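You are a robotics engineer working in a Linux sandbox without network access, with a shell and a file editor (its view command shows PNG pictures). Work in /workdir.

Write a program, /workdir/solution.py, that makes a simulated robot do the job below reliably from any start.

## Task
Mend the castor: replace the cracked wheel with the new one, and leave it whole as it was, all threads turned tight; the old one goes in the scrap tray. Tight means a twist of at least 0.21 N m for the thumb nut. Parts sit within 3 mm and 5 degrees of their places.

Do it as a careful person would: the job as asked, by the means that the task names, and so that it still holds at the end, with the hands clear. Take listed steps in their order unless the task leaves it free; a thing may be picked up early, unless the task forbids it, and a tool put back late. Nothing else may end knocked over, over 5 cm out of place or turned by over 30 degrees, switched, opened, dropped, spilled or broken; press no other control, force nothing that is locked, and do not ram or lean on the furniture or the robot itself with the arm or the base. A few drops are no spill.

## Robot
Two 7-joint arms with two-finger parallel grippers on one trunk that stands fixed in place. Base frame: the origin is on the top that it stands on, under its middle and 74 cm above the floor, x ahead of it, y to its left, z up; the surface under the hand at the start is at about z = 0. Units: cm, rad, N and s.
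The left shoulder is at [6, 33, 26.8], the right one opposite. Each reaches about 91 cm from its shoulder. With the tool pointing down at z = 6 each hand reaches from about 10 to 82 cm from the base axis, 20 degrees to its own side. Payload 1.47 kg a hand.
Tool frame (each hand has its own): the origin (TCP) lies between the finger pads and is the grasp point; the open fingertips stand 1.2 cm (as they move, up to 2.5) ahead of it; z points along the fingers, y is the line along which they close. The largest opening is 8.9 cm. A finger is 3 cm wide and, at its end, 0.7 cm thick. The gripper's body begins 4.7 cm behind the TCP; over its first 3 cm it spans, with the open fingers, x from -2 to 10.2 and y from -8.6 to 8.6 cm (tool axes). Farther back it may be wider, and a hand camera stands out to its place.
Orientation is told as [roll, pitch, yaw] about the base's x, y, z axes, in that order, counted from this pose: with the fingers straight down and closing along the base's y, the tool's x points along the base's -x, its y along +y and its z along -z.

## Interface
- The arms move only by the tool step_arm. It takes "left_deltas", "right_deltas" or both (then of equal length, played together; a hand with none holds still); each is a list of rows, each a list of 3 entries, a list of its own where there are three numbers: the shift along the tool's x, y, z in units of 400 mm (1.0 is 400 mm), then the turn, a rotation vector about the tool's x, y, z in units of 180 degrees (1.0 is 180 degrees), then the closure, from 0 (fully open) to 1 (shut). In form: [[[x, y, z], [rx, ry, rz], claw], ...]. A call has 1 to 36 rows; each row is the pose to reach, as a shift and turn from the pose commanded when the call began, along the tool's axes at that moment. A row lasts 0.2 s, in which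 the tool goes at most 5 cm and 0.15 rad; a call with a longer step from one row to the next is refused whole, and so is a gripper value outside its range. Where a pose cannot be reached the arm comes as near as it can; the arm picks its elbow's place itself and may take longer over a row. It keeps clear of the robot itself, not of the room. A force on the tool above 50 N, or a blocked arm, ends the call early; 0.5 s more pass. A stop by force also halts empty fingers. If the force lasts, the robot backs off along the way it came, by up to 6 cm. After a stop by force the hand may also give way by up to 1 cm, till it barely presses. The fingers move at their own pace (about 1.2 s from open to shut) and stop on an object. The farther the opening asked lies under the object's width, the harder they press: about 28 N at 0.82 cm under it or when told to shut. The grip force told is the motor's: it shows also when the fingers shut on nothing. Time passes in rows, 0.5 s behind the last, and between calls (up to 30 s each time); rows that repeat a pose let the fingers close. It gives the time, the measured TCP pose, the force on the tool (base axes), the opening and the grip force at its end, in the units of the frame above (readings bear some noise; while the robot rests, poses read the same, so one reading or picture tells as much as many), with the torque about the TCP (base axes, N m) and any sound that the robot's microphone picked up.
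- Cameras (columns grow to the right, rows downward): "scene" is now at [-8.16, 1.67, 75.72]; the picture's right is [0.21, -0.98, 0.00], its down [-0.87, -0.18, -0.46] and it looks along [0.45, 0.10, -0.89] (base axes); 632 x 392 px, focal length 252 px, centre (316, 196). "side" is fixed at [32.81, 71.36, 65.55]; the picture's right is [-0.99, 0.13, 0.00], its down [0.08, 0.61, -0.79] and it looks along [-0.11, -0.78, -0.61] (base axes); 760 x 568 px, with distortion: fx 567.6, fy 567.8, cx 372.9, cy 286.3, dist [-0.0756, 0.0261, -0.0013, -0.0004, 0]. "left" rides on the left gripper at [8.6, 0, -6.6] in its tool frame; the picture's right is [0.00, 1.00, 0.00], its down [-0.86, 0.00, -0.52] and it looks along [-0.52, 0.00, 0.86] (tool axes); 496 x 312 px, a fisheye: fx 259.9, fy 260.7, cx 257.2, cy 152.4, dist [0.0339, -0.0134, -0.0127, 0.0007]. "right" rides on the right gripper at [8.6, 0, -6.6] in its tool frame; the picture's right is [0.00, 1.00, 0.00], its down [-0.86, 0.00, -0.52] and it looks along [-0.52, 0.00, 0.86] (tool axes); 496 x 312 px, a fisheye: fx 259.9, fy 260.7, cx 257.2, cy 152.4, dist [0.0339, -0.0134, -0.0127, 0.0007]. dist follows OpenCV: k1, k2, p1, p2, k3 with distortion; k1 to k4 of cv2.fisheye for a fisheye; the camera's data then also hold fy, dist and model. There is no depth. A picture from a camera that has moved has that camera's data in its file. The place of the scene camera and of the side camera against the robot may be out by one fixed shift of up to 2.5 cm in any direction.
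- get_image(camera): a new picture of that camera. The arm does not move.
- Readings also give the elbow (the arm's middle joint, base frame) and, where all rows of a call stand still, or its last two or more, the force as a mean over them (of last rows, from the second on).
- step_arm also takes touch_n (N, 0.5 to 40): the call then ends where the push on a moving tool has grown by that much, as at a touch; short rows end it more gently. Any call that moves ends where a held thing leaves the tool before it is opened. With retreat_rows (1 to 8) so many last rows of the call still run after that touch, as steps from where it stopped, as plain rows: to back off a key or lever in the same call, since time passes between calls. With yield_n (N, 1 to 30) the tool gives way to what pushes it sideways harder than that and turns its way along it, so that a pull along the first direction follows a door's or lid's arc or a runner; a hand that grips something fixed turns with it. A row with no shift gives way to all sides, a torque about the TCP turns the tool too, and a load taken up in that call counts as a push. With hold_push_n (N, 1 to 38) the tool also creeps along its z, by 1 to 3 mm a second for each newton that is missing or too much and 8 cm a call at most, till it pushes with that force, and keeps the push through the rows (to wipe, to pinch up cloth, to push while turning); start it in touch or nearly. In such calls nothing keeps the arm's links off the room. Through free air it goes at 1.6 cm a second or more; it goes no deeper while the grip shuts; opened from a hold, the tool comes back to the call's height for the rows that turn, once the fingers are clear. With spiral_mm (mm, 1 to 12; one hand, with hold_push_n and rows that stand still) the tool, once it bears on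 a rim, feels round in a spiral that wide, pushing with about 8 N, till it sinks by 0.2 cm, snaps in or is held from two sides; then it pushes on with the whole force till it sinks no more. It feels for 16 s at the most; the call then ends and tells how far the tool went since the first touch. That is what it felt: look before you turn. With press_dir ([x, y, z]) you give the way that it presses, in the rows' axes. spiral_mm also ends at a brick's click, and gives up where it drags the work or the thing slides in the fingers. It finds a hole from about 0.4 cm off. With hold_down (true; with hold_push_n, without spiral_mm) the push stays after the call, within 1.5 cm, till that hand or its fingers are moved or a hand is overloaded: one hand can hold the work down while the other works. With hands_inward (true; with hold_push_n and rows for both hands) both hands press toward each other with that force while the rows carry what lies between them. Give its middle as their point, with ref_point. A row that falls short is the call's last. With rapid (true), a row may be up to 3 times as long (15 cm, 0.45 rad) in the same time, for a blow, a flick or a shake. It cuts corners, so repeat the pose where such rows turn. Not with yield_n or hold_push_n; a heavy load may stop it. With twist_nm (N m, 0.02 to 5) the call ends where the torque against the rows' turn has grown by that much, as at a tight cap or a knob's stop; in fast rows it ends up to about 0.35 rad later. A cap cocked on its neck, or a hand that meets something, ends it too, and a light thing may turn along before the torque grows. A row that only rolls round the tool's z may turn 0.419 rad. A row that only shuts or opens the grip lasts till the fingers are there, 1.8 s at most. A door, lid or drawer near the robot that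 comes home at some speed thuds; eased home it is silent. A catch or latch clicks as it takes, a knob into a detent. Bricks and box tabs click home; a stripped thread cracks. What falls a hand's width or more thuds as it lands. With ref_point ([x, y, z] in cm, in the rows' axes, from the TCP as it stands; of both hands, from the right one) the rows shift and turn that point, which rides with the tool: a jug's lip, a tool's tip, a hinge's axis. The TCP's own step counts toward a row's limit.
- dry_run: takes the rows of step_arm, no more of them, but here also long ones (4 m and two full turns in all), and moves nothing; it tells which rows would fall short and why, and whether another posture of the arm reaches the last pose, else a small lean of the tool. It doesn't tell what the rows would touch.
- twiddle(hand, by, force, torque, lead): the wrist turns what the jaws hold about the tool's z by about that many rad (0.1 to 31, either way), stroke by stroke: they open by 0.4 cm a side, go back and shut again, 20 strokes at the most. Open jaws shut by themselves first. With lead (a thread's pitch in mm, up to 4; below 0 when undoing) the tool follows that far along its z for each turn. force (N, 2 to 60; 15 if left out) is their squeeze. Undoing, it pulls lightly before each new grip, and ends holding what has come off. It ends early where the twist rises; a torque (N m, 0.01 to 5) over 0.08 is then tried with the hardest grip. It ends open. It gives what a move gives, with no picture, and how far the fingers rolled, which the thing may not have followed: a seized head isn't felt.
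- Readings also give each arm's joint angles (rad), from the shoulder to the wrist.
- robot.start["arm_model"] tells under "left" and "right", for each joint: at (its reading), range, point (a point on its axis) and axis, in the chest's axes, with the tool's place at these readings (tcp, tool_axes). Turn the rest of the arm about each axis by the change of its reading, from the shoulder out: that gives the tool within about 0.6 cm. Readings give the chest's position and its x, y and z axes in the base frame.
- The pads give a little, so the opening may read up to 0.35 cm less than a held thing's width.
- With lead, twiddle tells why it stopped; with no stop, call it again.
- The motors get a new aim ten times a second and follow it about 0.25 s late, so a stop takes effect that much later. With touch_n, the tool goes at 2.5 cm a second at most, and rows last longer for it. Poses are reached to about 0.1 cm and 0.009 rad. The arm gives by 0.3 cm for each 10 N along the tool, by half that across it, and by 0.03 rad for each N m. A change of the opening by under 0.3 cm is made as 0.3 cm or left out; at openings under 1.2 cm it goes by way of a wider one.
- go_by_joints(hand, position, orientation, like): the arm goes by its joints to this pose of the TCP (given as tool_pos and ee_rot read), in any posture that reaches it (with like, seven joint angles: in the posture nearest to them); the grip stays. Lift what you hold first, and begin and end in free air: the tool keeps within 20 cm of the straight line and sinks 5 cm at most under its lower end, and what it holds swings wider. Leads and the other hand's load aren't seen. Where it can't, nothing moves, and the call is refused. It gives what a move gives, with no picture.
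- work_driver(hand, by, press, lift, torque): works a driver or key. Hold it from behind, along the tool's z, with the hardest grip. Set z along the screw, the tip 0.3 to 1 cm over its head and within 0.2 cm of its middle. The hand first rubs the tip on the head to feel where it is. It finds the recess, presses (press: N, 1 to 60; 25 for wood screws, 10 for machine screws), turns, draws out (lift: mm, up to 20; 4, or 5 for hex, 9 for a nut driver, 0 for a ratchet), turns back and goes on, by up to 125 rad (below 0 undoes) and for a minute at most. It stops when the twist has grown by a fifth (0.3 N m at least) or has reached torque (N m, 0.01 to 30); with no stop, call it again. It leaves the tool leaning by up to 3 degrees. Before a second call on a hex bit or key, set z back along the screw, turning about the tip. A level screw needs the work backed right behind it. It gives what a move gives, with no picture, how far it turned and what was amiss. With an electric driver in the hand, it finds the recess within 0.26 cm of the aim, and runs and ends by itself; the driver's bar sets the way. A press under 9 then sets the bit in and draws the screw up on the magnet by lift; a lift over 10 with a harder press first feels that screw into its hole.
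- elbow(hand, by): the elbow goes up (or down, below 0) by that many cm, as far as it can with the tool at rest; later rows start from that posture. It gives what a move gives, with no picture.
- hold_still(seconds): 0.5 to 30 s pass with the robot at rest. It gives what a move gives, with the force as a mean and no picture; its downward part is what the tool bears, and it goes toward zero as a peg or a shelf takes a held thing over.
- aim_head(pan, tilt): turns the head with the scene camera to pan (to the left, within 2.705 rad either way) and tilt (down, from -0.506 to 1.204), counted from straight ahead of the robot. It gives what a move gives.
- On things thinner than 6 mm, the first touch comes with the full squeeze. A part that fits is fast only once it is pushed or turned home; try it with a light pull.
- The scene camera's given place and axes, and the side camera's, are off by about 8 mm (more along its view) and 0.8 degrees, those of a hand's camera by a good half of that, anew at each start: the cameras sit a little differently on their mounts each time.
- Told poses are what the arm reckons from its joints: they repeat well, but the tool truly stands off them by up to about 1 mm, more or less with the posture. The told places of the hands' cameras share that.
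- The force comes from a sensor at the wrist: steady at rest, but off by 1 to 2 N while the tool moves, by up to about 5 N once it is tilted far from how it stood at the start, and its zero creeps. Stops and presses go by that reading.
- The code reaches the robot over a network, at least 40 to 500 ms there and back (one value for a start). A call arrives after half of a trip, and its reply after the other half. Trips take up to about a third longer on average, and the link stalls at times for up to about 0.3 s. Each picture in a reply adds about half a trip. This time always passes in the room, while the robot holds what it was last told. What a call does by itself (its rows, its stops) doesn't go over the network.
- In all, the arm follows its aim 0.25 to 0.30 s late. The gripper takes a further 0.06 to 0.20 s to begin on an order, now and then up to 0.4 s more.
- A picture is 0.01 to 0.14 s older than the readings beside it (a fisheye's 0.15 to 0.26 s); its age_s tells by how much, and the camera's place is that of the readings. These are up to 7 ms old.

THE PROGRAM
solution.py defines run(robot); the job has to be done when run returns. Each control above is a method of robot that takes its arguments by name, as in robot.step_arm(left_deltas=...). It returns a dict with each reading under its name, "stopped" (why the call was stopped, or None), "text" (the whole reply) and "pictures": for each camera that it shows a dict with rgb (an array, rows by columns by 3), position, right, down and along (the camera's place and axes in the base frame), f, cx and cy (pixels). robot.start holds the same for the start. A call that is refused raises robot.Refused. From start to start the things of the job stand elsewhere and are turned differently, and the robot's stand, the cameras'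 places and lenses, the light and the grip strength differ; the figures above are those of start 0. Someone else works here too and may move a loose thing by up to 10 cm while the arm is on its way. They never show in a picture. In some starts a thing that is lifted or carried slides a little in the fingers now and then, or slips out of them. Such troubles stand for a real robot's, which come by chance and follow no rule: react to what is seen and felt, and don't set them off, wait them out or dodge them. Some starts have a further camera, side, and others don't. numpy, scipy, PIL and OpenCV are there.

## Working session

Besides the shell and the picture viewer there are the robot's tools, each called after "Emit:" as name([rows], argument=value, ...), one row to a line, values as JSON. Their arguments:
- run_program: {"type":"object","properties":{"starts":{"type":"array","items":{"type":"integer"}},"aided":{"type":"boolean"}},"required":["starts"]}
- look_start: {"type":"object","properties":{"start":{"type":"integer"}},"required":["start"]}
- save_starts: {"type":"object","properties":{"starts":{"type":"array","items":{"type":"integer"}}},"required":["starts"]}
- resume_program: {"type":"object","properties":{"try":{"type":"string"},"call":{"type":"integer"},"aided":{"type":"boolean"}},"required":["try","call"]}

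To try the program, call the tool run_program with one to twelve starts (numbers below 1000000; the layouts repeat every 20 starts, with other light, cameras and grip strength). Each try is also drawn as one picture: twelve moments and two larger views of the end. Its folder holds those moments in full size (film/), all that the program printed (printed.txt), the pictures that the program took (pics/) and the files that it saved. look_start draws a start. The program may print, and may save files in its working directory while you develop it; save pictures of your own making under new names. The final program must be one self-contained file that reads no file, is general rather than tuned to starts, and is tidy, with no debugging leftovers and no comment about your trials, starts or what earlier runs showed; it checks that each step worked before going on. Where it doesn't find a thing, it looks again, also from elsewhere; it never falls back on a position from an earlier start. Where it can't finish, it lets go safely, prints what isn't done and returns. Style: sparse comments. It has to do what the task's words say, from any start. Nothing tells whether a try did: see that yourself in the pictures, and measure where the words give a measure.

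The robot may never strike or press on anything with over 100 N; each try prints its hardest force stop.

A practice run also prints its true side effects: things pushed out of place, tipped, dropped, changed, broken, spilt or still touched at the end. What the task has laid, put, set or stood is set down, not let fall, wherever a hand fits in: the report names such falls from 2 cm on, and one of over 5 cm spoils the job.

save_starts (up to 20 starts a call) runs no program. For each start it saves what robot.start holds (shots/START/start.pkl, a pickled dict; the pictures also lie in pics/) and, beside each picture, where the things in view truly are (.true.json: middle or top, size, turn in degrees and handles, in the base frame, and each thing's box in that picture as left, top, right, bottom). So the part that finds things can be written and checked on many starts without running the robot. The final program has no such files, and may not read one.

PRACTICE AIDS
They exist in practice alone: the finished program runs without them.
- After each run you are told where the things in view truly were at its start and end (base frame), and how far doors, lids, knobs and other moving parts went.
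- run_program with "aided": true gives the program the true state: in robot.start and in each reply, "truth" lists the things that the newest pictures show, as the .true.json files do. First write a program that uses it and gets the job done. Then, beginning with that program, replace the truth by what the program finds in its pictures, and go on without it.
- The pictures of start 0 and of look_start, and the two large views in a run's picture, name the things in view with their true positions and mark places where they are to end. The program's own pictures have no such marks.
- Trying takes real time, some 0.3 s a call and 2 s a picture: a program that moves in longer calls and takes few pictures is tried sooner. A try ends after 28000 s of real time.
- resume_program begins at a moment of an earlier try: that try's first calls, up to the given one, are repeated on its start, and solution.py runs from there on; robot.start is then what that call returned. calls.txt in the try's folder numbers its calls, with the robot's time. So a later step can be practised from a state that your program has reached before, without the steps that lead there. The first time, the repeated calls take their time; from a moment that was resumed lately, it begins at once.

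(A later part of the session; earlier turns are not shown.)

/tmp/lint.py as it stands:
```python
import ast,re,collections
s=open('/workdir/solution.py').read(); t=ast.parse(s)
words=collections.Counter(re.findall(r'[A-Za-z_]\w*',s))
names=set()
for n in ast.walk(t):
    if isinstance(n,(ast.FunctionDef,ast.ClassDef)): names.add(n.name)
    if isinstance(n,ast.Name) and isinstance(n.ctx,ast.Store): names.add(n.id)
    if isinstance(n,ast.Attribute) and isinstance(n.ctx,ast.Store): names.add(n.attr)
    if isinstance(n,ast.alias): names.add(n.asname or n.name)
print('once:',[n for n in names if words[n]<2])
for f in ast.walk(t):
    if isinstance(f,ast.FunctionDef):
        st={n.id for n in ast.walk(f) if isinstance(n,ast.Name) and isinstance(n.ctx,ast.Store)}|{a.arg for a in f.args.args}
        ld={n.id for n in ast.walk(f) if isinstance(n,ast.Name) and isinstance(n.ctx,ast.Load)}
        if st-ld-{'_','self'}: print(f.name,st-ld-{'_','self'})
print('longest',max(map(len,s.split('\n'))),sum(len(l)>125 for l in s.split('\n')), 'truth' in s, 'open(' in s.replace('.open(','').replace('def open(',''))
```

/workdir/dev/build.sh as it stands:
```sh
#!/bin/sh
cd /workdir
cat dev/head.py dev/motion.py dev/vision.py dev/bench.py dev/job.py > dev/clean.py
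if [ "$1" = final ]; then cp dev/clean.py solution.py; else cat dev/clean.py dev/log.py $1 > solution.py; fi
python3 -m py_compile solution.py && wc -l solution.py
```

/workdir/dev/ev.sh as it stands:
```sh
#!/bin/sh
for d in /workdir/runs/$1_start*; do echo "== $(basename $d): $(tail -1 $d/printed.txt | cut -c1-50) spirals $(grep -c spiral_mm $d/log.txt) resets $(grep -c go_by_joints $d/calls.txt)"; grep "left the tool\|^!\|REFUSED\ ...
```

Emit:
run_program(starts=[220,221,222,223,224,225,226,227,228,229,230,231])

```text
start 220: the program ran to its end; ended at 710 s after 357 calls; force stops 0; side effects: none; picture: runs/048_start220/film.png
truly, at the start (base frame, cm): new wheel middle [30.7, -20.8, 1.8], turned 149.0 degrees; thread guard middle [32.9, -4.9, 9.6], turned -90.0 degrees; thumb nut middle [32.9, -4.9, 10.9], turned -90.0 degrees; axle cap middle [32.9, -4.9, 12.8], turned -90.0 degrees; cracked wheel middle [32.9, -4.9, 7.2], turned -90.0 degrees; castor scrap top [32.9, 25.1, 0.4], turned -90.0 degrees; leaflet middle [55.0, -25.1, 13.3], turned -80.0 degrees; scrap tray middle [32.9, 25.1, 2.0], turned -90.0 degrees
truly, at the end (base frame, cm): new wheel middle [32.9, -4.9, 7.2], turned 103.0 degrees; thread guard middle [32.9, -4.9, 9.6], turned -125.0 degrees; thumb nut middle [32.9, -4.9, 10.9], turned -88.0 degrees; axle cap middle [32.9, -4.9, 12.8], turned -179.0 degrees; cracked wheel middle [32.9, 24.7, 2.2], turned -86.0 degrees; castor scrap top [32.9, 25.1, 0.4], turned -90.0 degrees; leaflet middle [55.0, -25.1, 13.3], turned -80.0 degrees; scrap tray middle [32.9, 25.1, 2.0], turned -90.0 degrees
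The castor is mended.

start 221: the program ran to its end; ended at 643 s after 316 calls; force stops 0; side effects: none; picture: runs/048_start221/film.png
truly, at the start (base frame, cm): new wheel middle [42.8, -23.0, 1.8], turned -162.0 degrees; thread guard middle [32.9, -4.9, 9.6], turned -90.0 degrees; thumb nut middle [32.9, -4.9, 10.9], turned -90.0 degrees; axle cap middle [32.9, -4.9, 12.8], turned -90.0 degrees; cracked wheel middle [32.9, -4.9, 7.2], turned -90.0 degrees; castor scrap top [32.9, 25.1, 0.4], turned -90.0 degrees; scrap tray middle [32.9, 25.1, 2.0], turned -90.0 degrees; leaflet middle [62.4, -17.5, 13.3], turned -90.0 degrees
truly, at the end (base frame, cm): new wheel middle [32.9, -4.9, 7.2], turned -104.0 degrees; thread guard middle [32.9, -4.9, 9.6], turned -135.0 degrees; thumb nut middle [32.9, -4.9, 10.9], turned -64.0 degrees; axle cap middle [32.9, -4.9, 12.8], turned -78.0 degrees; cracked wheel middle [32.8, 24.8, 2.2], turned -86.0 degrees; castor scrap top [32.9, 25.1, 0.4], turned -90.0 degrees; leaflet middle [62.4, -17.5, 13.3], turned -90.0 degrees; scrap tray middle [32.9, 25.1, 2.0], turned -90.0 degrees
The castor is mended.

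start 222: the program ran to its end; ended at 850 s after 474 calls; force stops 0; side effects: none; picture: runs/048_start222/film.png
truly, at the start (base frame, cm): new wheel middle [33.2, -20.5, 1.8], turned -167.0 degrees; thread guard middle [27.9, -4.9, 9.6], turned -90.0 degrees; thumb nut middle [27.9, -4.9, 10.9], turned -90.0 degrees; axle cap middle [27.9, -4.9, 12.8], turned -90.0 degrees; cracked wheel middle [27.9, -4.9, 7.2], turned -90.0 degrees; castor scrap top [27.9, 25.1, 0.4], turned -90.0 degrees; leaflet middle [56.4, -15.3, 13.3], turned -96.0 degrees
truly, at the end (base frame, cm): new wheel middle [27.9, -4.9, 7.2], turned -164.0 degrees; thread guard middle [27.9, -4.9, 9.6], turned -158.0 degrees; thumb nut middle [27.9, -4.9, 10.9], turned -45.0 degrees; axle cap middle [27.9, -4.9, 12.8], turned -127.0 degrees; cracked wheel middle [28.0, 24.8, 2.2], turned -106.0 degrees; castor scrap top [27.9, 25.1, 0.4], turned -90.0 degrees; leaflet middle [56.4, -15.3, 13.3], turned -96.0 degrees; scrap tray middle [27.9, 25.1, 2.0], turned -90.0 degrees
Trying again: the cap left the fingers.
Trying again: the new wheel is not as it was left.
Trying again: the new wheel sticks on the axle.
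The castor is mended.

start 223: the program ran to its end; ended at 593 s after 316 calls; force stops 0; side effects: none; picture: runs/048_start223/film.png
truly, at the start (base frame, cm): new wheel middle [31.2, -38.5, 1.8], turned -40.0 degrees; thread guard middle [32.9, -4.9, 9.6], turned -90.0 degrees; thumb nut middle [32.9, -4.9, 10.9], turned -90.0 degrees; axle cap middle [32.9, -4.9, 12.8], turned -90.0 degrees; cracked wheel middle [32.9, -4.9, 7.2], turned -90.0 degrees; castor scrap top [32.9, 25.1, 0.4], turned -90.0 degrees; scrap tray middle [32.9, 25.1, 2.0], turned -90.0 degrees; leaflet middle [55.2, -29.2, 13.3], turned -90.0 degrees
truly, at the end (base frame, cm): new wheel middle [32.9, -4.8, 7.2], turned -158.0 degrees; thread guard middle [32.9, -4.9, 9.6], turned 168.0 degrees; thumb nut middle [32.9, -4.9, 10.9], turned -93.0 degrees; axle cap middle [32.9, -4.9, 12.8], turned -145.0 degrees; cracked wheel middle [32.8, 24.8, 2.2], turned -86.0 degrees; castor scrap top [32.9, 25.1, 0.4], turned -90.0 degrees; leaflet middle [55.2, -29.2, 13.3], turned -90.0 degrees; scrap tray middle [32.9, 25.1, 2.0], turned -90.0 degrees
Trying again: the new wheel needs a fresh grip.
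The castor is mended.

start 224: the program ran to its end; ended at 670 s after 321 calls; force stops 0; side effects: none; picture: runs/048_start224/film.png
truly, at the start (base frame, cm): new wheel middle [32.3, -22.6, 1.8], turned -144.0 degrees; thread guard middle [32.9, 10.1, 9.6], turned -90.0 degrees; thumb nut middle [32.9, 10.1, 10.9], turned -90.0 degrees; axle cap middle [32.9, 10.1, 12.8], turned -90.0 degrees; cracked wheel middle [32.9, 10.1, 7.2], turned -90.0 degrees; castor scrap top [32.9, 40.1, 0.4], turned -90.0 degrees; leaflet middle [59.3, -2.3, 13.3], turned -82.0 degrees; scrap tray middle [32.9, 40.1, 2.0], turned -90.0 degrees
truly, at the end (base frame, cm): new wheel middle [32.9, 10.1, 7.2], turned 174.0 degrees; thread guard middle [32.9, 10.1, 9.6], turned 157.0 degrees; thumb nut middle [32.9, 10.1, 10.9], turned -115.0 degrees; axle cap middle [32.9, 10.1, 12.8], turned -146.0 degrees; cracked wheel middle [32.8, 40.0, 2.2], turned -80.0 degrees; castor scrap top [32.9, 40.1, 0.4], turned -90.0 degrees; leaflet middle [59.3, -2.3, 13.3], turned -82.0 degrees; scrap tray middle [32.9, 40.1, 2.0], turned -90.0 degrees
The castor is mended.

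start 225: the program ran to its end; ended at 706 s after 403 calls; force stops 0; side effects: none; picture: runs/048_start225/film.png
truly, at the start (base frame, cm): new wheel middle [12.0, -14.4, 1.8], turned 117.0 degrees; thread guard middle [27.9, -4.9, 9.6], turned -90.0 degrees; thumb nut middle [27.9, -4.9, 10.9], turned -90.0 degrees; axle cap middle [27.9, -4.9, 12.8], turned -90.0 degrees; cracked wheel middle [27.9, -4.9, 7.2], turned -90.0 degrees; castor scrap top [27.9, 25.1, 0.4], turned -90.0 degrees; leaflet middle [50.2, -22.9, 13.3], turned -92.0 degrees; scrap tray middle [27.9, 25.1, 2.0], turned -90.0 degrees
truly, at the end (base frame, cm): new wheel middle [27.9, -4.9, 7.2], turned 127.0 degrees; thread guard middle [27.9, -4.9, 9.6], turned 157.0 degrees; thumb nut middle [27.9, -4.9, 10.9], turned -49.0 degrees; axle cap middle [27.9, -4.9, 12.8], turned 150.0 degrees; cracked wheel middle [28.0, 25.2, 2.2], turned -72.0 degrees; castor scrap top [28.0, 25.1, 0.4], turned -90.0 degrees; leaflet middle [50.2, -22.9, 13.3], turned -92.0 degrees; scrap tray middle [28.0, 25.1, 2.0], turned -90.0 degrees
Trying again: the new wheel is not as it was left.
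Trying again: the new wheel needs a fresh grip.
The castor is mended.

start 226: the program ran to its end; ended at 594 s after 304 calls; force stops 0; side effects: none; picture: runs/048_start226/film.png
truly, at the start (base frame, cm): new wheel middle [36.8, -16.4, 1.8], turned -138.0 degrees; thread guard middle [32.9, 5.1, 9.6], turned -90.0 degrees; thumb nut middle [32.9, 5.1, 10.9], turned -90.0 degrees; axle cap middle [32.9, 5.1, 12.8], turned -90.0 degrees; cracked wheel middle [32.9, 5.1, 7.2], turned -90.0 degrees; castor scrap top [32.9, 35.1, 0.4], turned -90.0 degrees; scrap tray middle [32.9, 35.1, 2.0], turned -90.0 degrees
truly, at the end (base frame, cm): new wheel middle [33.0, 5.1, 7.2], turned -126.0 degrees; thread guard middle [32.9, 5.2, 9.6], turned -147.0 degrees; thumb nut middle [32.9, 5.1, 10.9], turned -33.0 degrees; axle cap middle [32.9, 5.1, 12.8], turned -68.0 degrees; cracked wheel middle [32.8, 34.8, 2.2], turned -85.0 degrees; castor scrap top [32.9, 35.2, 0.4], turned -90.0 degrees; leaflet middle [63.3, -12.1, 13.3], turned -90.0 degrees; scrap tray middle [32.9, 35.2, 2.0], turned -90.0 degrees
The castor is mended.

start 227: the program ran to its end; ended at 855 s after 459 calls; force stops 0; side effects: none; picture: runs/048_start227/film.png
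truly, at the start (base frame, cm): new wheel middle [16.1, -6.6, 1.8], turned 82.0 degrees; thread guard middle [27.9, 5.1, 9.6], turned -90.0 degrees; thumb nut middle [27.9, 5.1, 10.9], turned -90.0 degrees; axle cap middle [27.9, 5.1, 12.8], turned -90.0 degrees; cracked wheel middle [27.9, 5.1, 7.2], turned -90.0 degrees; castor scrap top [27.9, 35.1, 0.4], turned -90.0 degrees; scrap tray middle [27.9, 35.1, 2.0], turned -90.0 degrees; leaflet middle [51.1, -5.3, 13.3], turned -90.0 degrees
truly, at the end (base frame, cm): new wheel middle [28.0, 5.1, 7.2], turned 16.0 degrees; thread guard middle [27.8, 5.1, 9.6], turned -123.0 degrees; thumb nut middle [27.9, 5.1, 10.9], turned -173.0 degrees; axle cap middle [27.9, 5.1, 12.8], turned 164.0 degrees; cracked wheel middle [28.0, 34.6, 2.2], turned -56.0 degrees; castor scrap top [27.9, 35.1, 0.4], turned -90.0 degrees; leaflet middle [51.1, -5.3, 13.3], turned -90.0 degrees; scrap tray middle [27.9, 35.1, 2.0], turned -90.0 degrees
Trying again: the cap is not as it was left.
Trying again: the cap needs a fresh grip.
The castor is mended.

start 228: the program ran to its end; ended at 707 s after 338 calls; force stops 0; side effects: none; picture: runs/048_start228/film.png
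truly, at the start (base frame, cm): new wheel middle [30.6, -24.9, 1.8], turned 114.0 degrees; thread guard middle [32.9, -4.9, 9.6], turned -90.0 degrees; thumb nut middle [32.9, -4.9, 10.9], turned -90.0 degrees; axle cap middle [32.9, -4.9, 12.8], turned -90.0 degrees; cracked wheel middle [32.9, -4.9, 7.2], turned -90.0 degrees; castor scrap top [32.9, 25.1, 0.4], turned -90.0 degrees; scrap tray middle [32.9, 25.1, 2.0], turned -90.0 degrees; leaflet middle [58.7, -6.4, 13.3], turned -88.0 degrees
truly, at the end (base frame, cm): new wheel middle [32.9, -4.9, 7.2], turned 125.0 degrees; thread guard middle [32.9, -4.9, 9.6], turned -146.0 degrees; thumb nut middle [32.9, -4.9, 10.9], turned -63.0 degrees; axle cap middle [32.9, -4.9, 12.8], turned -78.0 degrees; cracked wheel middle [32.8, 25.1, 2.2], turned -85.0 degrees; castor scrap top [32.9, 25.1, 0.4], turned -90.0 degrees; leaflet middle [58.7, -6.4, 13.3], turned -88.0 degrees; scrap tray middle [32.9, 25.1, 2.0], turned -90.0 degrees
The castor is mended.

start 229: the program ran to its end; ended at 609 s after 331 calls; force stops 0; side effects: none; picture: runs/048_start229/film.png
truly, at the start (base frame, cm): new wheel middle [29.8, -26.0, 1.8], turned 66.0 degrees; thread guard middle [32.9, -4.9, 9.6], turned -90.0 degrees; thumb nut middle [32.9, -4.9, 10.9], turned -90.0 degrees; axle cap middle [32.9, -4.9, 12.8], turned -90.0 degrees; cracked wheel middle [32.9, -4.9, 7.2], turned -90.0 degrees; castor scrap top [32.9, 25.1, 0.4], turned -90.0 degrees; leaflet middle [59.3, -23.3, 13.3], turned -101.0 degrees; scrap tray middle [32.9, 25.1, 2.0], turned -90.0 degrees
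truly, at the end (base frame, cm): new wheel middle [32.9, -4.9, 7.2], turned 78.0 degrees; thread guard middle [32.9, -4.9, 9.6], turned -134.0 degrees; thumb nut middle [32.9, -4.9, 10.9], turned -42.0 degrees; axle cap middle [32.9, -4.9, 12.8], turned -123.0 degrees; cracked wheel middle [32.9, 24.7, 2.2], turned -89.0 degrees; castor scrap top [32.9, 25.1, 0.4], turned -90.0 degrees; leaflet middle [59.3, -23.3, 13.3], turned -101.0 degrees; scrap tray middle [32.9, 25.1, 2.0], turned -90.0 degrees
The castor is mended.

start 230: the program ran to its end; ended at 696 s after 311 calls; force stops 0; side effects: none; picture: runs/048_start230/film.png
truly, at the start (base frame, cm): new wheel middle [32.4, -10.3, 1.8], turned 144.0 degrees; thread guard middle [27.9, 5.1, 9.6], turned -90.0 degrees; thumb nut middle [27.9, 5.1, 10.9], turned -90.0 degrees; axle cap middle [27.9, 5.1, 12.8], turned -90.0 degrees; cracked wheel middle [27.9, 5.1, 7.2], turned -90.0 degrees; castor scrap top [27.9, 35.1, 0.4], turned -90.0 degrees; leaflet middle [53.2, -7.7, 13.3], turned -86.0 degrees; scrap tray middle [27.9, 35.1, 2.0], turned -90.0 degrees
truly, at the end (base frame, cm): new wheel middle [27.9, 5.2, 7.2], turned 131.0 degrees; thread guard middle [27.9, 5.1, 9.6], turned 159.0 degrees; thumb nut middle [27.9, 5.1, 10.9], turned -175.0 degrees; axle cap middle [27.9, 5.1, 12.8], turned -143.0 degrees; cracked wheel middle [28.1, 34.8, 2.2], turned -56.0 degrees; castor scrap top [27.9, 35.1, 0.4], turned -90.0 degrees; leaflet middle [53.2, -7.7, 13.3], turned -86.0 degrees; scrap tray middle [27.9, 35.1, 2.0], turned -90.0 degrees
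The castor is mended.

start 231: the program ran to its end; ended at 711 s after 424 calls; force stops 0; side effects: none; picture: runs/048_start231/film.png
truly, at the start (base frame, cm): new wheel middle [21.4, -26.7, 1.8], turned 51.0 degrees; thread guard middle [27.9, -9.9, 9.6], turned -90.0 degrees; thumb nut middle [27.9, -9.9, 10.9], turned -90.0 degrees; axle cap middle [27.9, -9.9, 12.8], turned -90.0 degrees; cracked wheel middle [27.9, -9.9, 7.2], turned -90.0 degrees; castor scrap top [27.9, 20.1, 0.4], turned -90.0 degrees; leaflet middle [55.5, -27.0, 13.3], turned -91.0 degrees; scrap tray middle [27.9, 20.1, 2.0], turned -90.0 degrees
truly, at the end (base frame, cm): new wheel middle [27.9, -9.8, 7.2], turned 60.0 degrees; thread guard middle [27.9, -9.8, 9.6], turned -147.0 degrees; thumb nut middle [27.9, -9.9, 10.9], turned -72.0 degrees; axle cap middle [27.9, -9.9, 12.8], turned -121.0 degrees; cracked wheel middle [28.0, 19.9, 2.2], turned -92.0 degrees; castor scrap top [27.9, 20.1, 0.4], turned -90.0 degrees; leaflet middle [55.5, -27.0, 13.3], turned -91.0 degrees; scrap tray middle [27.9, 20.1, 2.0], turned -90.0 degrees
Trying again: the guard left the fingers.
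Trying again: the new wheel is not as it was left.
Trying again: the new wheel needs a fresh grip.
The castor is mended.
```

```bash
cd /workdir; dev/ev.sh 048; for d in runs/048_start*; do echo -n "$d: "; grep -B1 "tighten -> True" $d/log.txt | grep -o "Mz=[^ ]*" | tr '\n' ' '; echo; done
```

```text
== 048_start220: The castor is mended. spirals 2 resets 2
== 048_start221: The castor is mended. spirals 2 resets 2
== 048_start222: The castor is mended. spirals 4 resets 2
  [57] t=98 n=15 p=[48.56, 22.42, 4.5] gap=0.0  : the held thing left the tool 
!!!! pick Astray('the new wheel is not as it was left')
!!! take Astray('the new wheel is not as it was left')
!!! slide_on Astray('the new wheel sticks on the axle')
== 048_start223: The castor is mended. spirals 0 resets 2
== 048_start224: The castor is mended. spirals 2 resets 2
== 048_start225: The castor is mended. spirals 1 resets 2
!!!! pick Astray('the new wheel is not as it was left')
!!! take Astray('the new wheel is not as it was left')
== 048_start226: The castor is mended. spirals 0 resets 2
== 048_start227: The castor is mended. spirals 2 resets 2
!!!! pick Astray('the cap is not as it was left')
!!! take Astray('the cap is not as it was left')
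== 048_start228: The castor is mended. spirals 0 resets 2
== 048_start229: The castor is mended. spirals 1 resets 2
== 048_start230: The castor is mended. spirals 1 resets 3
== 048_start231: The castor is mended. spirals 0 resets 2
  [142] t=243 n=20 p=[55.12, 29.06, 4.18] gap=3.23  : the held thing left the tool 
!!!! pick Astray('the new wheel is not as it was left')
!!! take Astray('the new wheel is not as it was left')
runs/048_start220: Mz=0.41 
runs/048_start221: Mz=0.39 
runs/048_start222: Mz=0.36 
runs/048_start223: Mz=0.33 
runs/048_start224: Mz=0.35 
runs/048_start225: Mz=0.4 
runs/048_start226: Mz=0.4 
runs/048_start227: Mz=0.35 
runs/048_start228: Mz=0.33 
runs/048_start229: Mz=0.35 
runs/048_start230: Mz=0.42 
runs/048_start231: Mz=0.43 
```

```bash
cd /workdir; n=$(grep -n "slide_on new wheel" runs/048_start222/log.txt | head -1 | cut -d: -f1); sed -n "$((n-45)),$((n+110))p" runs/048_start222/log.txt | sed -e 's/; the commanded pose[^T]*/ /' -e 's/ j7=.* ez=[^ ]*//' | grep -v " dry " | cut -c1-220
```

```text
  [244] t=405 n=14 p=[33.08, -20.52, 22.05] r=[0.0, 0.001, -1.883] F=[-0.3, 0.1, -0.5] Mz=0.0 gap=8.88  
  [245] pic 33 
====== views_round -> (view,view,view,view)
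###### sweep (view,view,view,view) new wheel [ 33.12 -20.51] 32 0.25 (0.00,2.20,7.50,10.10,5.40) () red_look
====== sweep -> ([ 24.71 -20.12],0.00,1.28)
###### confirm new wheel [ 24.71 -20.12] 0.00 ()
####### views_round [ 24.71 -20.12] 17.00
  [247] t=408 n=6 p=[24.77, -20.02, 16.97] r=[-0.003, 0.002, -2.014] F=[-0.4, -0.1, -0.7] Mz=0.0 gap=8.88  
  [248] pic 34 
  [250] t=411 n=14 p=[24.66, -20.17, 17.03] r=[0.0, 0.005, 2.7] F=[-0.8, 0.1, -0.7] Mz=0.0 gap=8.88  
  [251] pic 35 
  [253] t=415 n=14 p=[24.73, -20.15, 16.99] r=[0.0, 0.003, 1.121] F=[-0.4, -0.2, -0.6] Mz=-0.01 gap=8.88  
  [254] pic 36 
  [256] t=419 n=14 p=[24.68, -20.12, 16.97] r=[0.003, 0.005, -0.454] F=[-0.5, -0.2, -0.6] Mz=0.0 gap=8.88  
  [257] pic 37 
======= views_round -> (view,view,view,view)
====== confirm -> ([ 24.76 -20.13],0.14,[-0.02  0.03  1.  ])
===== locate -> ([ 24.76 -20.13],0.14,[-0.02  0.03  1.  ])
##### recover_wheel new wheel [ 24.76 -20.13] 0.14 [-0.02  0.03  1.  ]
===== recover_wheel -> True
#### pick new wheel
##### grips new wheel [ 24.76 -20.13]
===== grips -> ([ 24.76 -20.13   4.85   2.89   0.  ],[ 24.76 -20.13   4.85   1.32   0.  ])
##### approach new wheel [ 24.76 -20.13   4.85   2.89   0.  ]
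  [259] t=426 n=22 p=[24.79, -20.09, 11.13] r=[0.0, 0.0, 2.493] F=[-0.3, 0.1, -0.4] Mz=0.0 gap=5.6  
  [260] t=427 n=5 p=[24.74, -20.16, 10.4] r=[0.0, -0.002, 2.889] F=[-0.5, 0.2, -0.4] Mz=0.0 gap=5.6  
===== approach -> True
  [261] pic 38 
##### sweep (view) new wheel [ 24.76 -20.13] 3 0.08 (0.00)
===== sweep -> ([ 24.78 -20.15],0.00,0.97)
##### grasp new wheel [ 24.78 -20.15   4.85   2.89   0.  ]
  [262] t=430 n=12 p=[24.82, -20.17, 4.82] r=[0.003, 0.004, 2.896] F=[-0.2, 0.1, -0.7] Mz=-0.01 gap=5.6 {'touch_n': 7} 
  [263] t=432 n=1 p=[24.82, -20.17, 4.84] r=[0.003, 0.005, 2.896] F=[-0.1, 0.0, -0.7] Mz=0.0 gap=3.24  
===== grasp -> True
  [264] t=433 n=1 p=[24.81, -20.17, 4.84] r=[0.003, 0.004, 2.896] F=[-0.4, 0.3, -0.8] Mz=0.0 gap=5.6  
  [265] t=436 n=12 p=[24.78, -20.13, 5.18] r=[0.0, -0.002, 1.318] F=[-0.1, 0.0, -0.8] Mz=0.0 gap=5.6  
##### grasp new wheel [ 24.78 -20.15   4.85   1.32   0.  ]
  [266] t=437 n=1 p=[24.81, -20.12, 4.91] r=[0.0, -0.002, 1.321] F=[-0.2, 0.1, -0.6] Mz=-0.01 gap=5.6 {'touch_n': 7} 
  [267] t=439 n=1 p=[24.8, -20.11, 4.93] r=[0.0, -0.002, 1.321] F=[-0.3, 1.4, -0.1] Mz=0.0 gap=3.24  
===== grasp -> True
### slide_on new wheel
  [269] t=443 n=14 p=[27.83, -4.85, 19.13] r=[-0.002, 0.002, 1.504] F=[-0.5, 0.1, -2.1] Mz=0.0 gap=3.2  
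  [270] t=444 n=1 p=[27.94, -4.94, 19.11] r=[-0.002, 0.002, 1.503] F=[-0.6, 0.4, -2.2] Mz=0.0 gap=3.2  
  [271] t=445 n=1 p=[27.79, -4.93, 19.07] r=[0.003, -0.005, 1.503] F=[-0.5, 0.1, -2.3] Mz=0.0 gap=3.2  
  [272] t=445 n=1 p=[27.87, -4.85, 19.0] r=[-0.002, 0.002, 1.512] F=[-0.3, 0.0, -2.2] Mz=0.0 gap=3.2  
  [273] t=446 n=1 p=[27.91, -4.93, 19.06] r=[-0.002, 0.001, 1.503] F=[-0.6, 0.4, -2.2] Mz=-0.01 gap=3.2  
  [274] t=447 n=1 p=[27.84, -4.85, 19.04] r=[0.005, 0.0, 1.503] F=[-0.1, -0.1, -2.2] Mz=0.0 gap=3.2  
  [275] t=454 n=33 p=[27.87, -4.88, 14.13] r=[0.005, 0.0, 1.503] F=[-0.2, 0.2, -2.1] Mz=-0.01 gap=3.2 {'touch_n': 3} 
  [276] t=460 n=30 p=[27.85, -4.87, 10.86] r=[-0.005, 0.002, 1.503] F=[-0.6, 0.2, -0.1] Mz=-0.02 gap=3.12 {'touch_n': 3} stopped in row 24 (left hand): the force on the tool changed by as much as was asked 
  [277] t=466 n=4 p=[27.81, -4.82, 10.87] r=[-0.014, 0.01, 1.478] F=[1.3, -0.5, -2.7] Mz=-0.01 gap=3.12 {'hold_push_n': 8, 'spiral_mm': 5} the left tool went since the first touch: [-0.05, 0.08, 0.0] | stopped in row 4 (
  [278] t=467 n=9 p=[27.84, -4.83, 10.89] r=[-0.003, 0.01, 1.48] F=[0.7, 0.0, -2.9] Mz=0.0 gap=3.12 {'touch_n': 3} stopped in row 2 (left hand): the force on the tool changed by as much as was asked 
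  [279] t=484 n=4 p=[27.85, -4.82, 10.82] r=[0.003, 0.016, 1.496] F=[0.3, 0.0, 4.7] Mz=-0.06 gap=3.12 {'hold_push_n': 8, 'spiral_mm': 5} the left tool went since the first touch: [0.01, 0.02, -0.02]
  [280] t=486 n=8 p=[27.85, -4.78, 10.84] r=[0.002, 0.019, 1.498] F=[1.6, -1.6, -1.1] Mz=0.0 gap=3.12 {'touch_n': 3} stopped in row 3 (left hand): the force on the tool changed by as much as was asked 
  [281] t=494 n=4 p=[27.86, -4.8, 10.82] r=[0.004, 0.011, 1.513] F=[1.3, -1.6, -3.1] Mz=0.0 gap=3.12 {'hold_push_n': 8, 'spiral_mm': 5} the left tool went since the first touch: [0.0, 0.0, -0.01] | stopped in row 4 (left
  [282] t=495 n=8 p=[27.86, -4.79, 10.83] r=[0.004, 0.011, 1.513] F=[0.5, -0.3, -2.8] Mz=-0.01 gap=3.12 {'touch_n': 3} stopped in row 2 (left hand): the force on the tool changed by as much as was asked 
  [283] t=512 n=4 p=[27.8, -4.86, 10.82] r=[-0.012, 0.009, 1.463] F=[2.9, 2.6, 10.8] Mz=0.02 gap=3.12 {'hold_push_n': 8, 'spiral_mm': 5} the left tool went since the first touch: [-0.06, -0.07, -0.01]
#### lift_off new wheel
  [284] t=513 n=20 p=[27.82, -4.78, 10.79] r=[-0.007, 0.012, 1.456] F=[0.8, -0.6, -2.2] Mz=0.0 gap=3.12 {'touch_n': 12} stopped in row 4 (left hand): the force on the tool changed by as much as was asked 
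==== lift_off -> False
!!! slide_on Astray('the new wheel sticks on the axle')
### let_go 5.60
  [285] t=514 n=33 p=[27.83, -4.77, 10.81] r=[-0.007, 0.012, 1.456] F=[0.4, 0.0, -2.8] Mz=0.0 gap=3.12 {'touch_n': 3} stopped in row 2 (left hand): the force on the tool changed by as much as was asked 
  [286] t=515 n=1 p=[27.83, -4.8, 10.8] r=[-0.007, 0.012, 1.456] F=[-0.2, 0.0, -0.9] Mz=0.0 gap=5.6  
### take new wheel
#### retrieve new wheel
##### locate new wheel ()
###### views_round [27.82 -4.78] 22
  [288] t=519 n=15 p=[27.88, -4.82, 21.99] r=[0.0, 0.005, -0.26] F=[-0.3, 0.0, -0.8] Mz=-0.01 gap=8.88  
  [289] pic 39 
  [291] t=523 n=14 p=[27.82, -4.82, 21.98] r=[0.0, 0.005, 1.295] F=[-0.6, 0.0, -0.7] Mz=-0.01 gap=8.88  
  [292] pic 40 
  [294] t=527 n=14 p=[27.81, -4.7, 22.01] r=[-0.003, -0.002, 2.888] F=[-0.1, 0.3, -0.7] Mz=0.0 gap=8.88  
  [295] pic 41 
  [297] t=530 n=14 p=[27.83, -4.74, 22.01] r=[0.002, 0.0, -1.827] F=[0.0, 0.1, -0.8] Mz=-0.01 gap=8.88  
  [298] pic 42 
====== views_round -> (view,view,view,view)
###### sweep (view,view,view,view) new wheel [27.82 -4.78] 32 0.25 (0.00,2.20,7.50,10.10,5.40) () red_look
====== sweep -> ([27.59 -4.75],5.40,1.21)
###### confirm new wheel [27.59 -4.75] 5.40 ()
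####### views_round [27.59 -4.75] 22.40
  [300] t=532 n=3 p=[27.62, -4.83, 22.41] r=[0.0, 0.0, -1.836] F=[-0.1, 0.0, -0.9] Mz=-0.01 gap=8.88  
  [301] pic 43 
  [303] t=536 n=14 p=[27.54, -4.76, 22.34] r=[-0.002, 0.0, 2.881] F=[-0.3, 0.2, -0.7] Mz=-0.01 gap=8.88  
  [304] pic 44 
  [306] t=540 n=14 p=[27.59, -4.7, 22.41] r=[0.0, 0.004, 1.302] F=[-0.1, 0.1, -0.8] Mz=0.0 gap=8.88  
  [307] pic 45 
  [309] t=544 n=14 p=[27.65, -4.74, 22.42] r=[0.005, 0.004, -0.271] F=[-0.3, 0.1, -0.7] Mz=-0.01 gap=8.88  
  [310] pic 46 
======= views_round -> (view,view,view,view)
====== confirm -> ([27.8  -4.89],5.56,[-0.01  0.01  1.  ])
===== locate -> ([27.8  -4.89],5.56,[-0.01  0.01  1.  ])
##### grab new wheel [27.87 -4.89] 5.40
###### grips new wheel [27.87 -4.89] 5.40 [0. 0. 1.]
====== grips -> ([27.87 -4.89 10.25  1.51  0.  ])
###### approach new wheel [27.87 -4.89 10.25  1.51  0.  ] 4
  [312] t=549 n=16 p=[27.85, -4.92, 19.73] r=[0.0, 0.003, 1.504] F=[0.0, 0.1, -0.9] Mz=-0.01 gap=5.6  
  [313] t=552 n=6 p=[27.86, -4.92, 15.81] r=[0.0, 0.003, 1.503] F=[-0.2, 0.5, -0.8] Mz=0.0 gap=5.6 {'touch_n': 5} 
====== approach -> True
  [314] t=556 n=19 p=[27.86, -4.91, 10.21] r=[-0.002, -0.002, 1.508] F=[0.1, 0.3, -0.7] Mz=-0.01 gap=5.6 {'touch_n': 4} 
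  [315] t=558 n=1 p=[27.85, -4.91, 10.22] r=[-0.002, -0.002, 1.508] F=[-1.0, 0.1, -0.3] Mz=-0.02 gap=3.2  
  [316] t=560 n=7 p=[27.85, -4.84, 12.64] r=[-0.003, -0.002, 1.508] F=[0.0, -0.3, -2.2] Mz=-0.01 gap=3.2 {'touch_n': 10} 
  [317] t=563 n=16 p=[27.88, -4.86, 18.74] r=[0.003, -0.007, 1.508] F=[0.0, 0.0, -2.4] Mz=-0.01 gap=3.2 {'touch_n': 12} 
===== grab -> True
### slide_on new wheel
  [319] t=564 n=1 p=[27.86, -4.87, 19.26] r=[-0.002, 0.0, 1.51] F=[-0.3, 0.3, -2.8] Mz=-0.01 gap=3.2  
  [320] t=565 n=1 p=[27.91, -4.88, 19.06] r=[0.004, 0.005, 1.499] F=[-0.4, 0.2, -2.3] Mz=-0.01 gap=3.2  
  [321] t=566 n=1 p=[27.87, -4.87, 19.02] r=[-0.001, -0.002, 1.508] F=[0.0, 0.0, -2.5] Mz=-0.01 gap=3.2  
  [322] t=574 n=33 p=[27.91, -4.95, 14.15] r=[-0.001, 0.0, 1.508] F=[-0.2, 0.2, -1.9] Mz=-0.01 gap=3.2 {'touch_n': 3} 
  [323] t=580 n=30 p=[27.86, -4.86, 10.21] r=[-0.002, 0.0, 1.499] F=[0.2, 0.5, -0.7] Mz=-0.01 gap=3.16 {'touch_n': 3} stopped in row 29 (left hand): the force on the tool changed by as much as was asked 
=== slide_on -> True
  [324] t=581 n=1 p=[27.86, -4.86, 10.21] r=[-0.002, 0.0, 1.499] F=[0.0, 0.1, -1.0] Mz=-0.01 gap=5.64  
  [325] t=583 n=6 p=[27.83, -4.87, 18.08] r=[-0.002, 0.0, 1.499] F=[-0.1, -0.1, -1.2] Mz=-0.01 gap=5.64  
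# fit guard
## carry guard deliver
### take guard
#### pick guard
##### grips guard [55. 41.]
===== grips -> ([55.   41.    2.47 -5.14  0.  ],[55.   41.    2.47 -3.57  0.  ])
##### approach guard [55.   41.    2.47 -5.14  0.  ]
  [327] t=588 n=21 p=[54.97, 41.08, 7.78] r=[0.006, 0.0, 1.147] F=[-0.1, -0.1, -0.7] Mz=-0.01 gap=7.12  
===== approach -> True
  [328] pic 47 
##### sweep (view) guard [55. 41.] 3 0.08 (0.00)
===== sweep -> ([55.02 40.92],0.00,0.96)
##### grasp guard [55.02 40.92  2.47 -5.14  0.  ]
  [329] t=592 n=11 p=[55.01, 40.83, 2.48] r=[-0.002, 0.003, 1.138] F=[-0.2, -0.1, -0.7] Mz=0.0 gap=7.12 {'touch_n': 7} 
  [330] t=592 n=1 p=[55.06, 41.01, 2.46] r=[-0.002, 0.004, 1.146] F=[-0.5, -0.1, -1.0] Mz=-0.01 gap=7.12  
  [331] t=593 n=1 p=[54.99, 40.83, 2.47] r=[0.002, -0.009, 1.147] F=[0.2, -0.1, -1.0] Mz=-0.01 gap=7.12  
  [332] t=594 n=1 p=[55.07, 40.94, 2.44] r=[-0.002, 0.004, 1.138] F=[-0.1, 0.0, -0.8] Mz=-0.01 gap=7.12  
  [333] t=596 n=1 p=[55.04, 40.98, 2.48] r=[-0.002, 0.004, 1.138] F=[0.0, 0.2, -1.0] Mz=-0.01 gap=5.0  
===== grasp -> True
  [334] t=597 n=1 p=[55.04, 40.98, 2.47] r=[-0.002, 0.004, 1.138] F=[-0.1, 0.2, -1.1] Mz=-0.01 gap=7.08  
  [335] t=600 n=12 p=[55.0, 40.91, 2.93] r=[0.0, 0.0, 2.716] F=[0.1, 0.0, -0.9] Mz=-0.01 gap=7.08  
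##### grasp guard [55.02 40.92  2.47 -3.57  0.  ]
  [336] t=601 n=1 p=[55.06, 40.92, 2.45] r=[0.0, -0.002, 2.717] F=[0.1, 0.1, -0.8] Mz=0.0 gap=7.08 {'touch_n': 7} 
  [337] t=603 n=1 p=[55.05, 40.93, 2.45] r=[0.0, -0.002, 2.717] F=[0.0, 0.1, -0.7] Mz=-0.01 gap=5.0  
===== grasp -> True
### slide_on guard
```

```bash
cd /workdir; dev/build.sh final; python3 /tmp/lint.py; grep -n "open(\|pickle\|truth\|import \|#" solution.py | grep -v "arm.open\|def open" ; awk '{ if (length($0) > 135) print FILENAME": "FNR": "length($0) }' solution.py; python3 -m pyflakes solution.py 2>&1 | head
```

```text
1403 solution.py
once: ['run']
find_pose {'score'}
longest 131 11 False False
2:from contextlib import suppress
3:from dataclasses import dataclass, replace
5:import cv2
6:import numpy as np
7:from scipy.ndimage import binary_opening, distance_transform_edt, label, map_coordinates, maximum_filter1d
8:from scipy.optimize import least_squares
9:from scipy.spatial import ConvexHull
10:from scipy.spatial.transform import Rotation
18:    width: float         # between the fingers
19:    opening: float       # of the fingers on their way to it
20:    grip: float          # TCP height over its underside
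21:    seat: float          # height of its underside on the axle
22:    lands: float         # the same where it comes to rest when slid on
23:    offset: float = 0.0  # of the TCP from its axis
31:UPTURNED = replace(OLD_WHEEL, width=8.3, opening=8.87, grip=2.9, offset=4.4)  # held across a chord of its tyre
313:# Tones are log(red/green), log(blue/green) and log(green), less those of the table.
598:# Rings as (radius, height about the middle, weight of red on it), for the hub's side and the underside.
601:# The size of a pixel in a sketch, the profile as (radius, height about the middle) from the underside up, and the rests.
760:    # Moving
813:    # Looking
908:    # Taking up and setting down
1004:    # Getting back a part that has fallen or been moved
1146:    # Taking apart
1285:    # Putting together
1298:            if arm.pos[2] < goal - 0.5:  # the fingers have slid down over it
python3.13: No module named pyflakes
```

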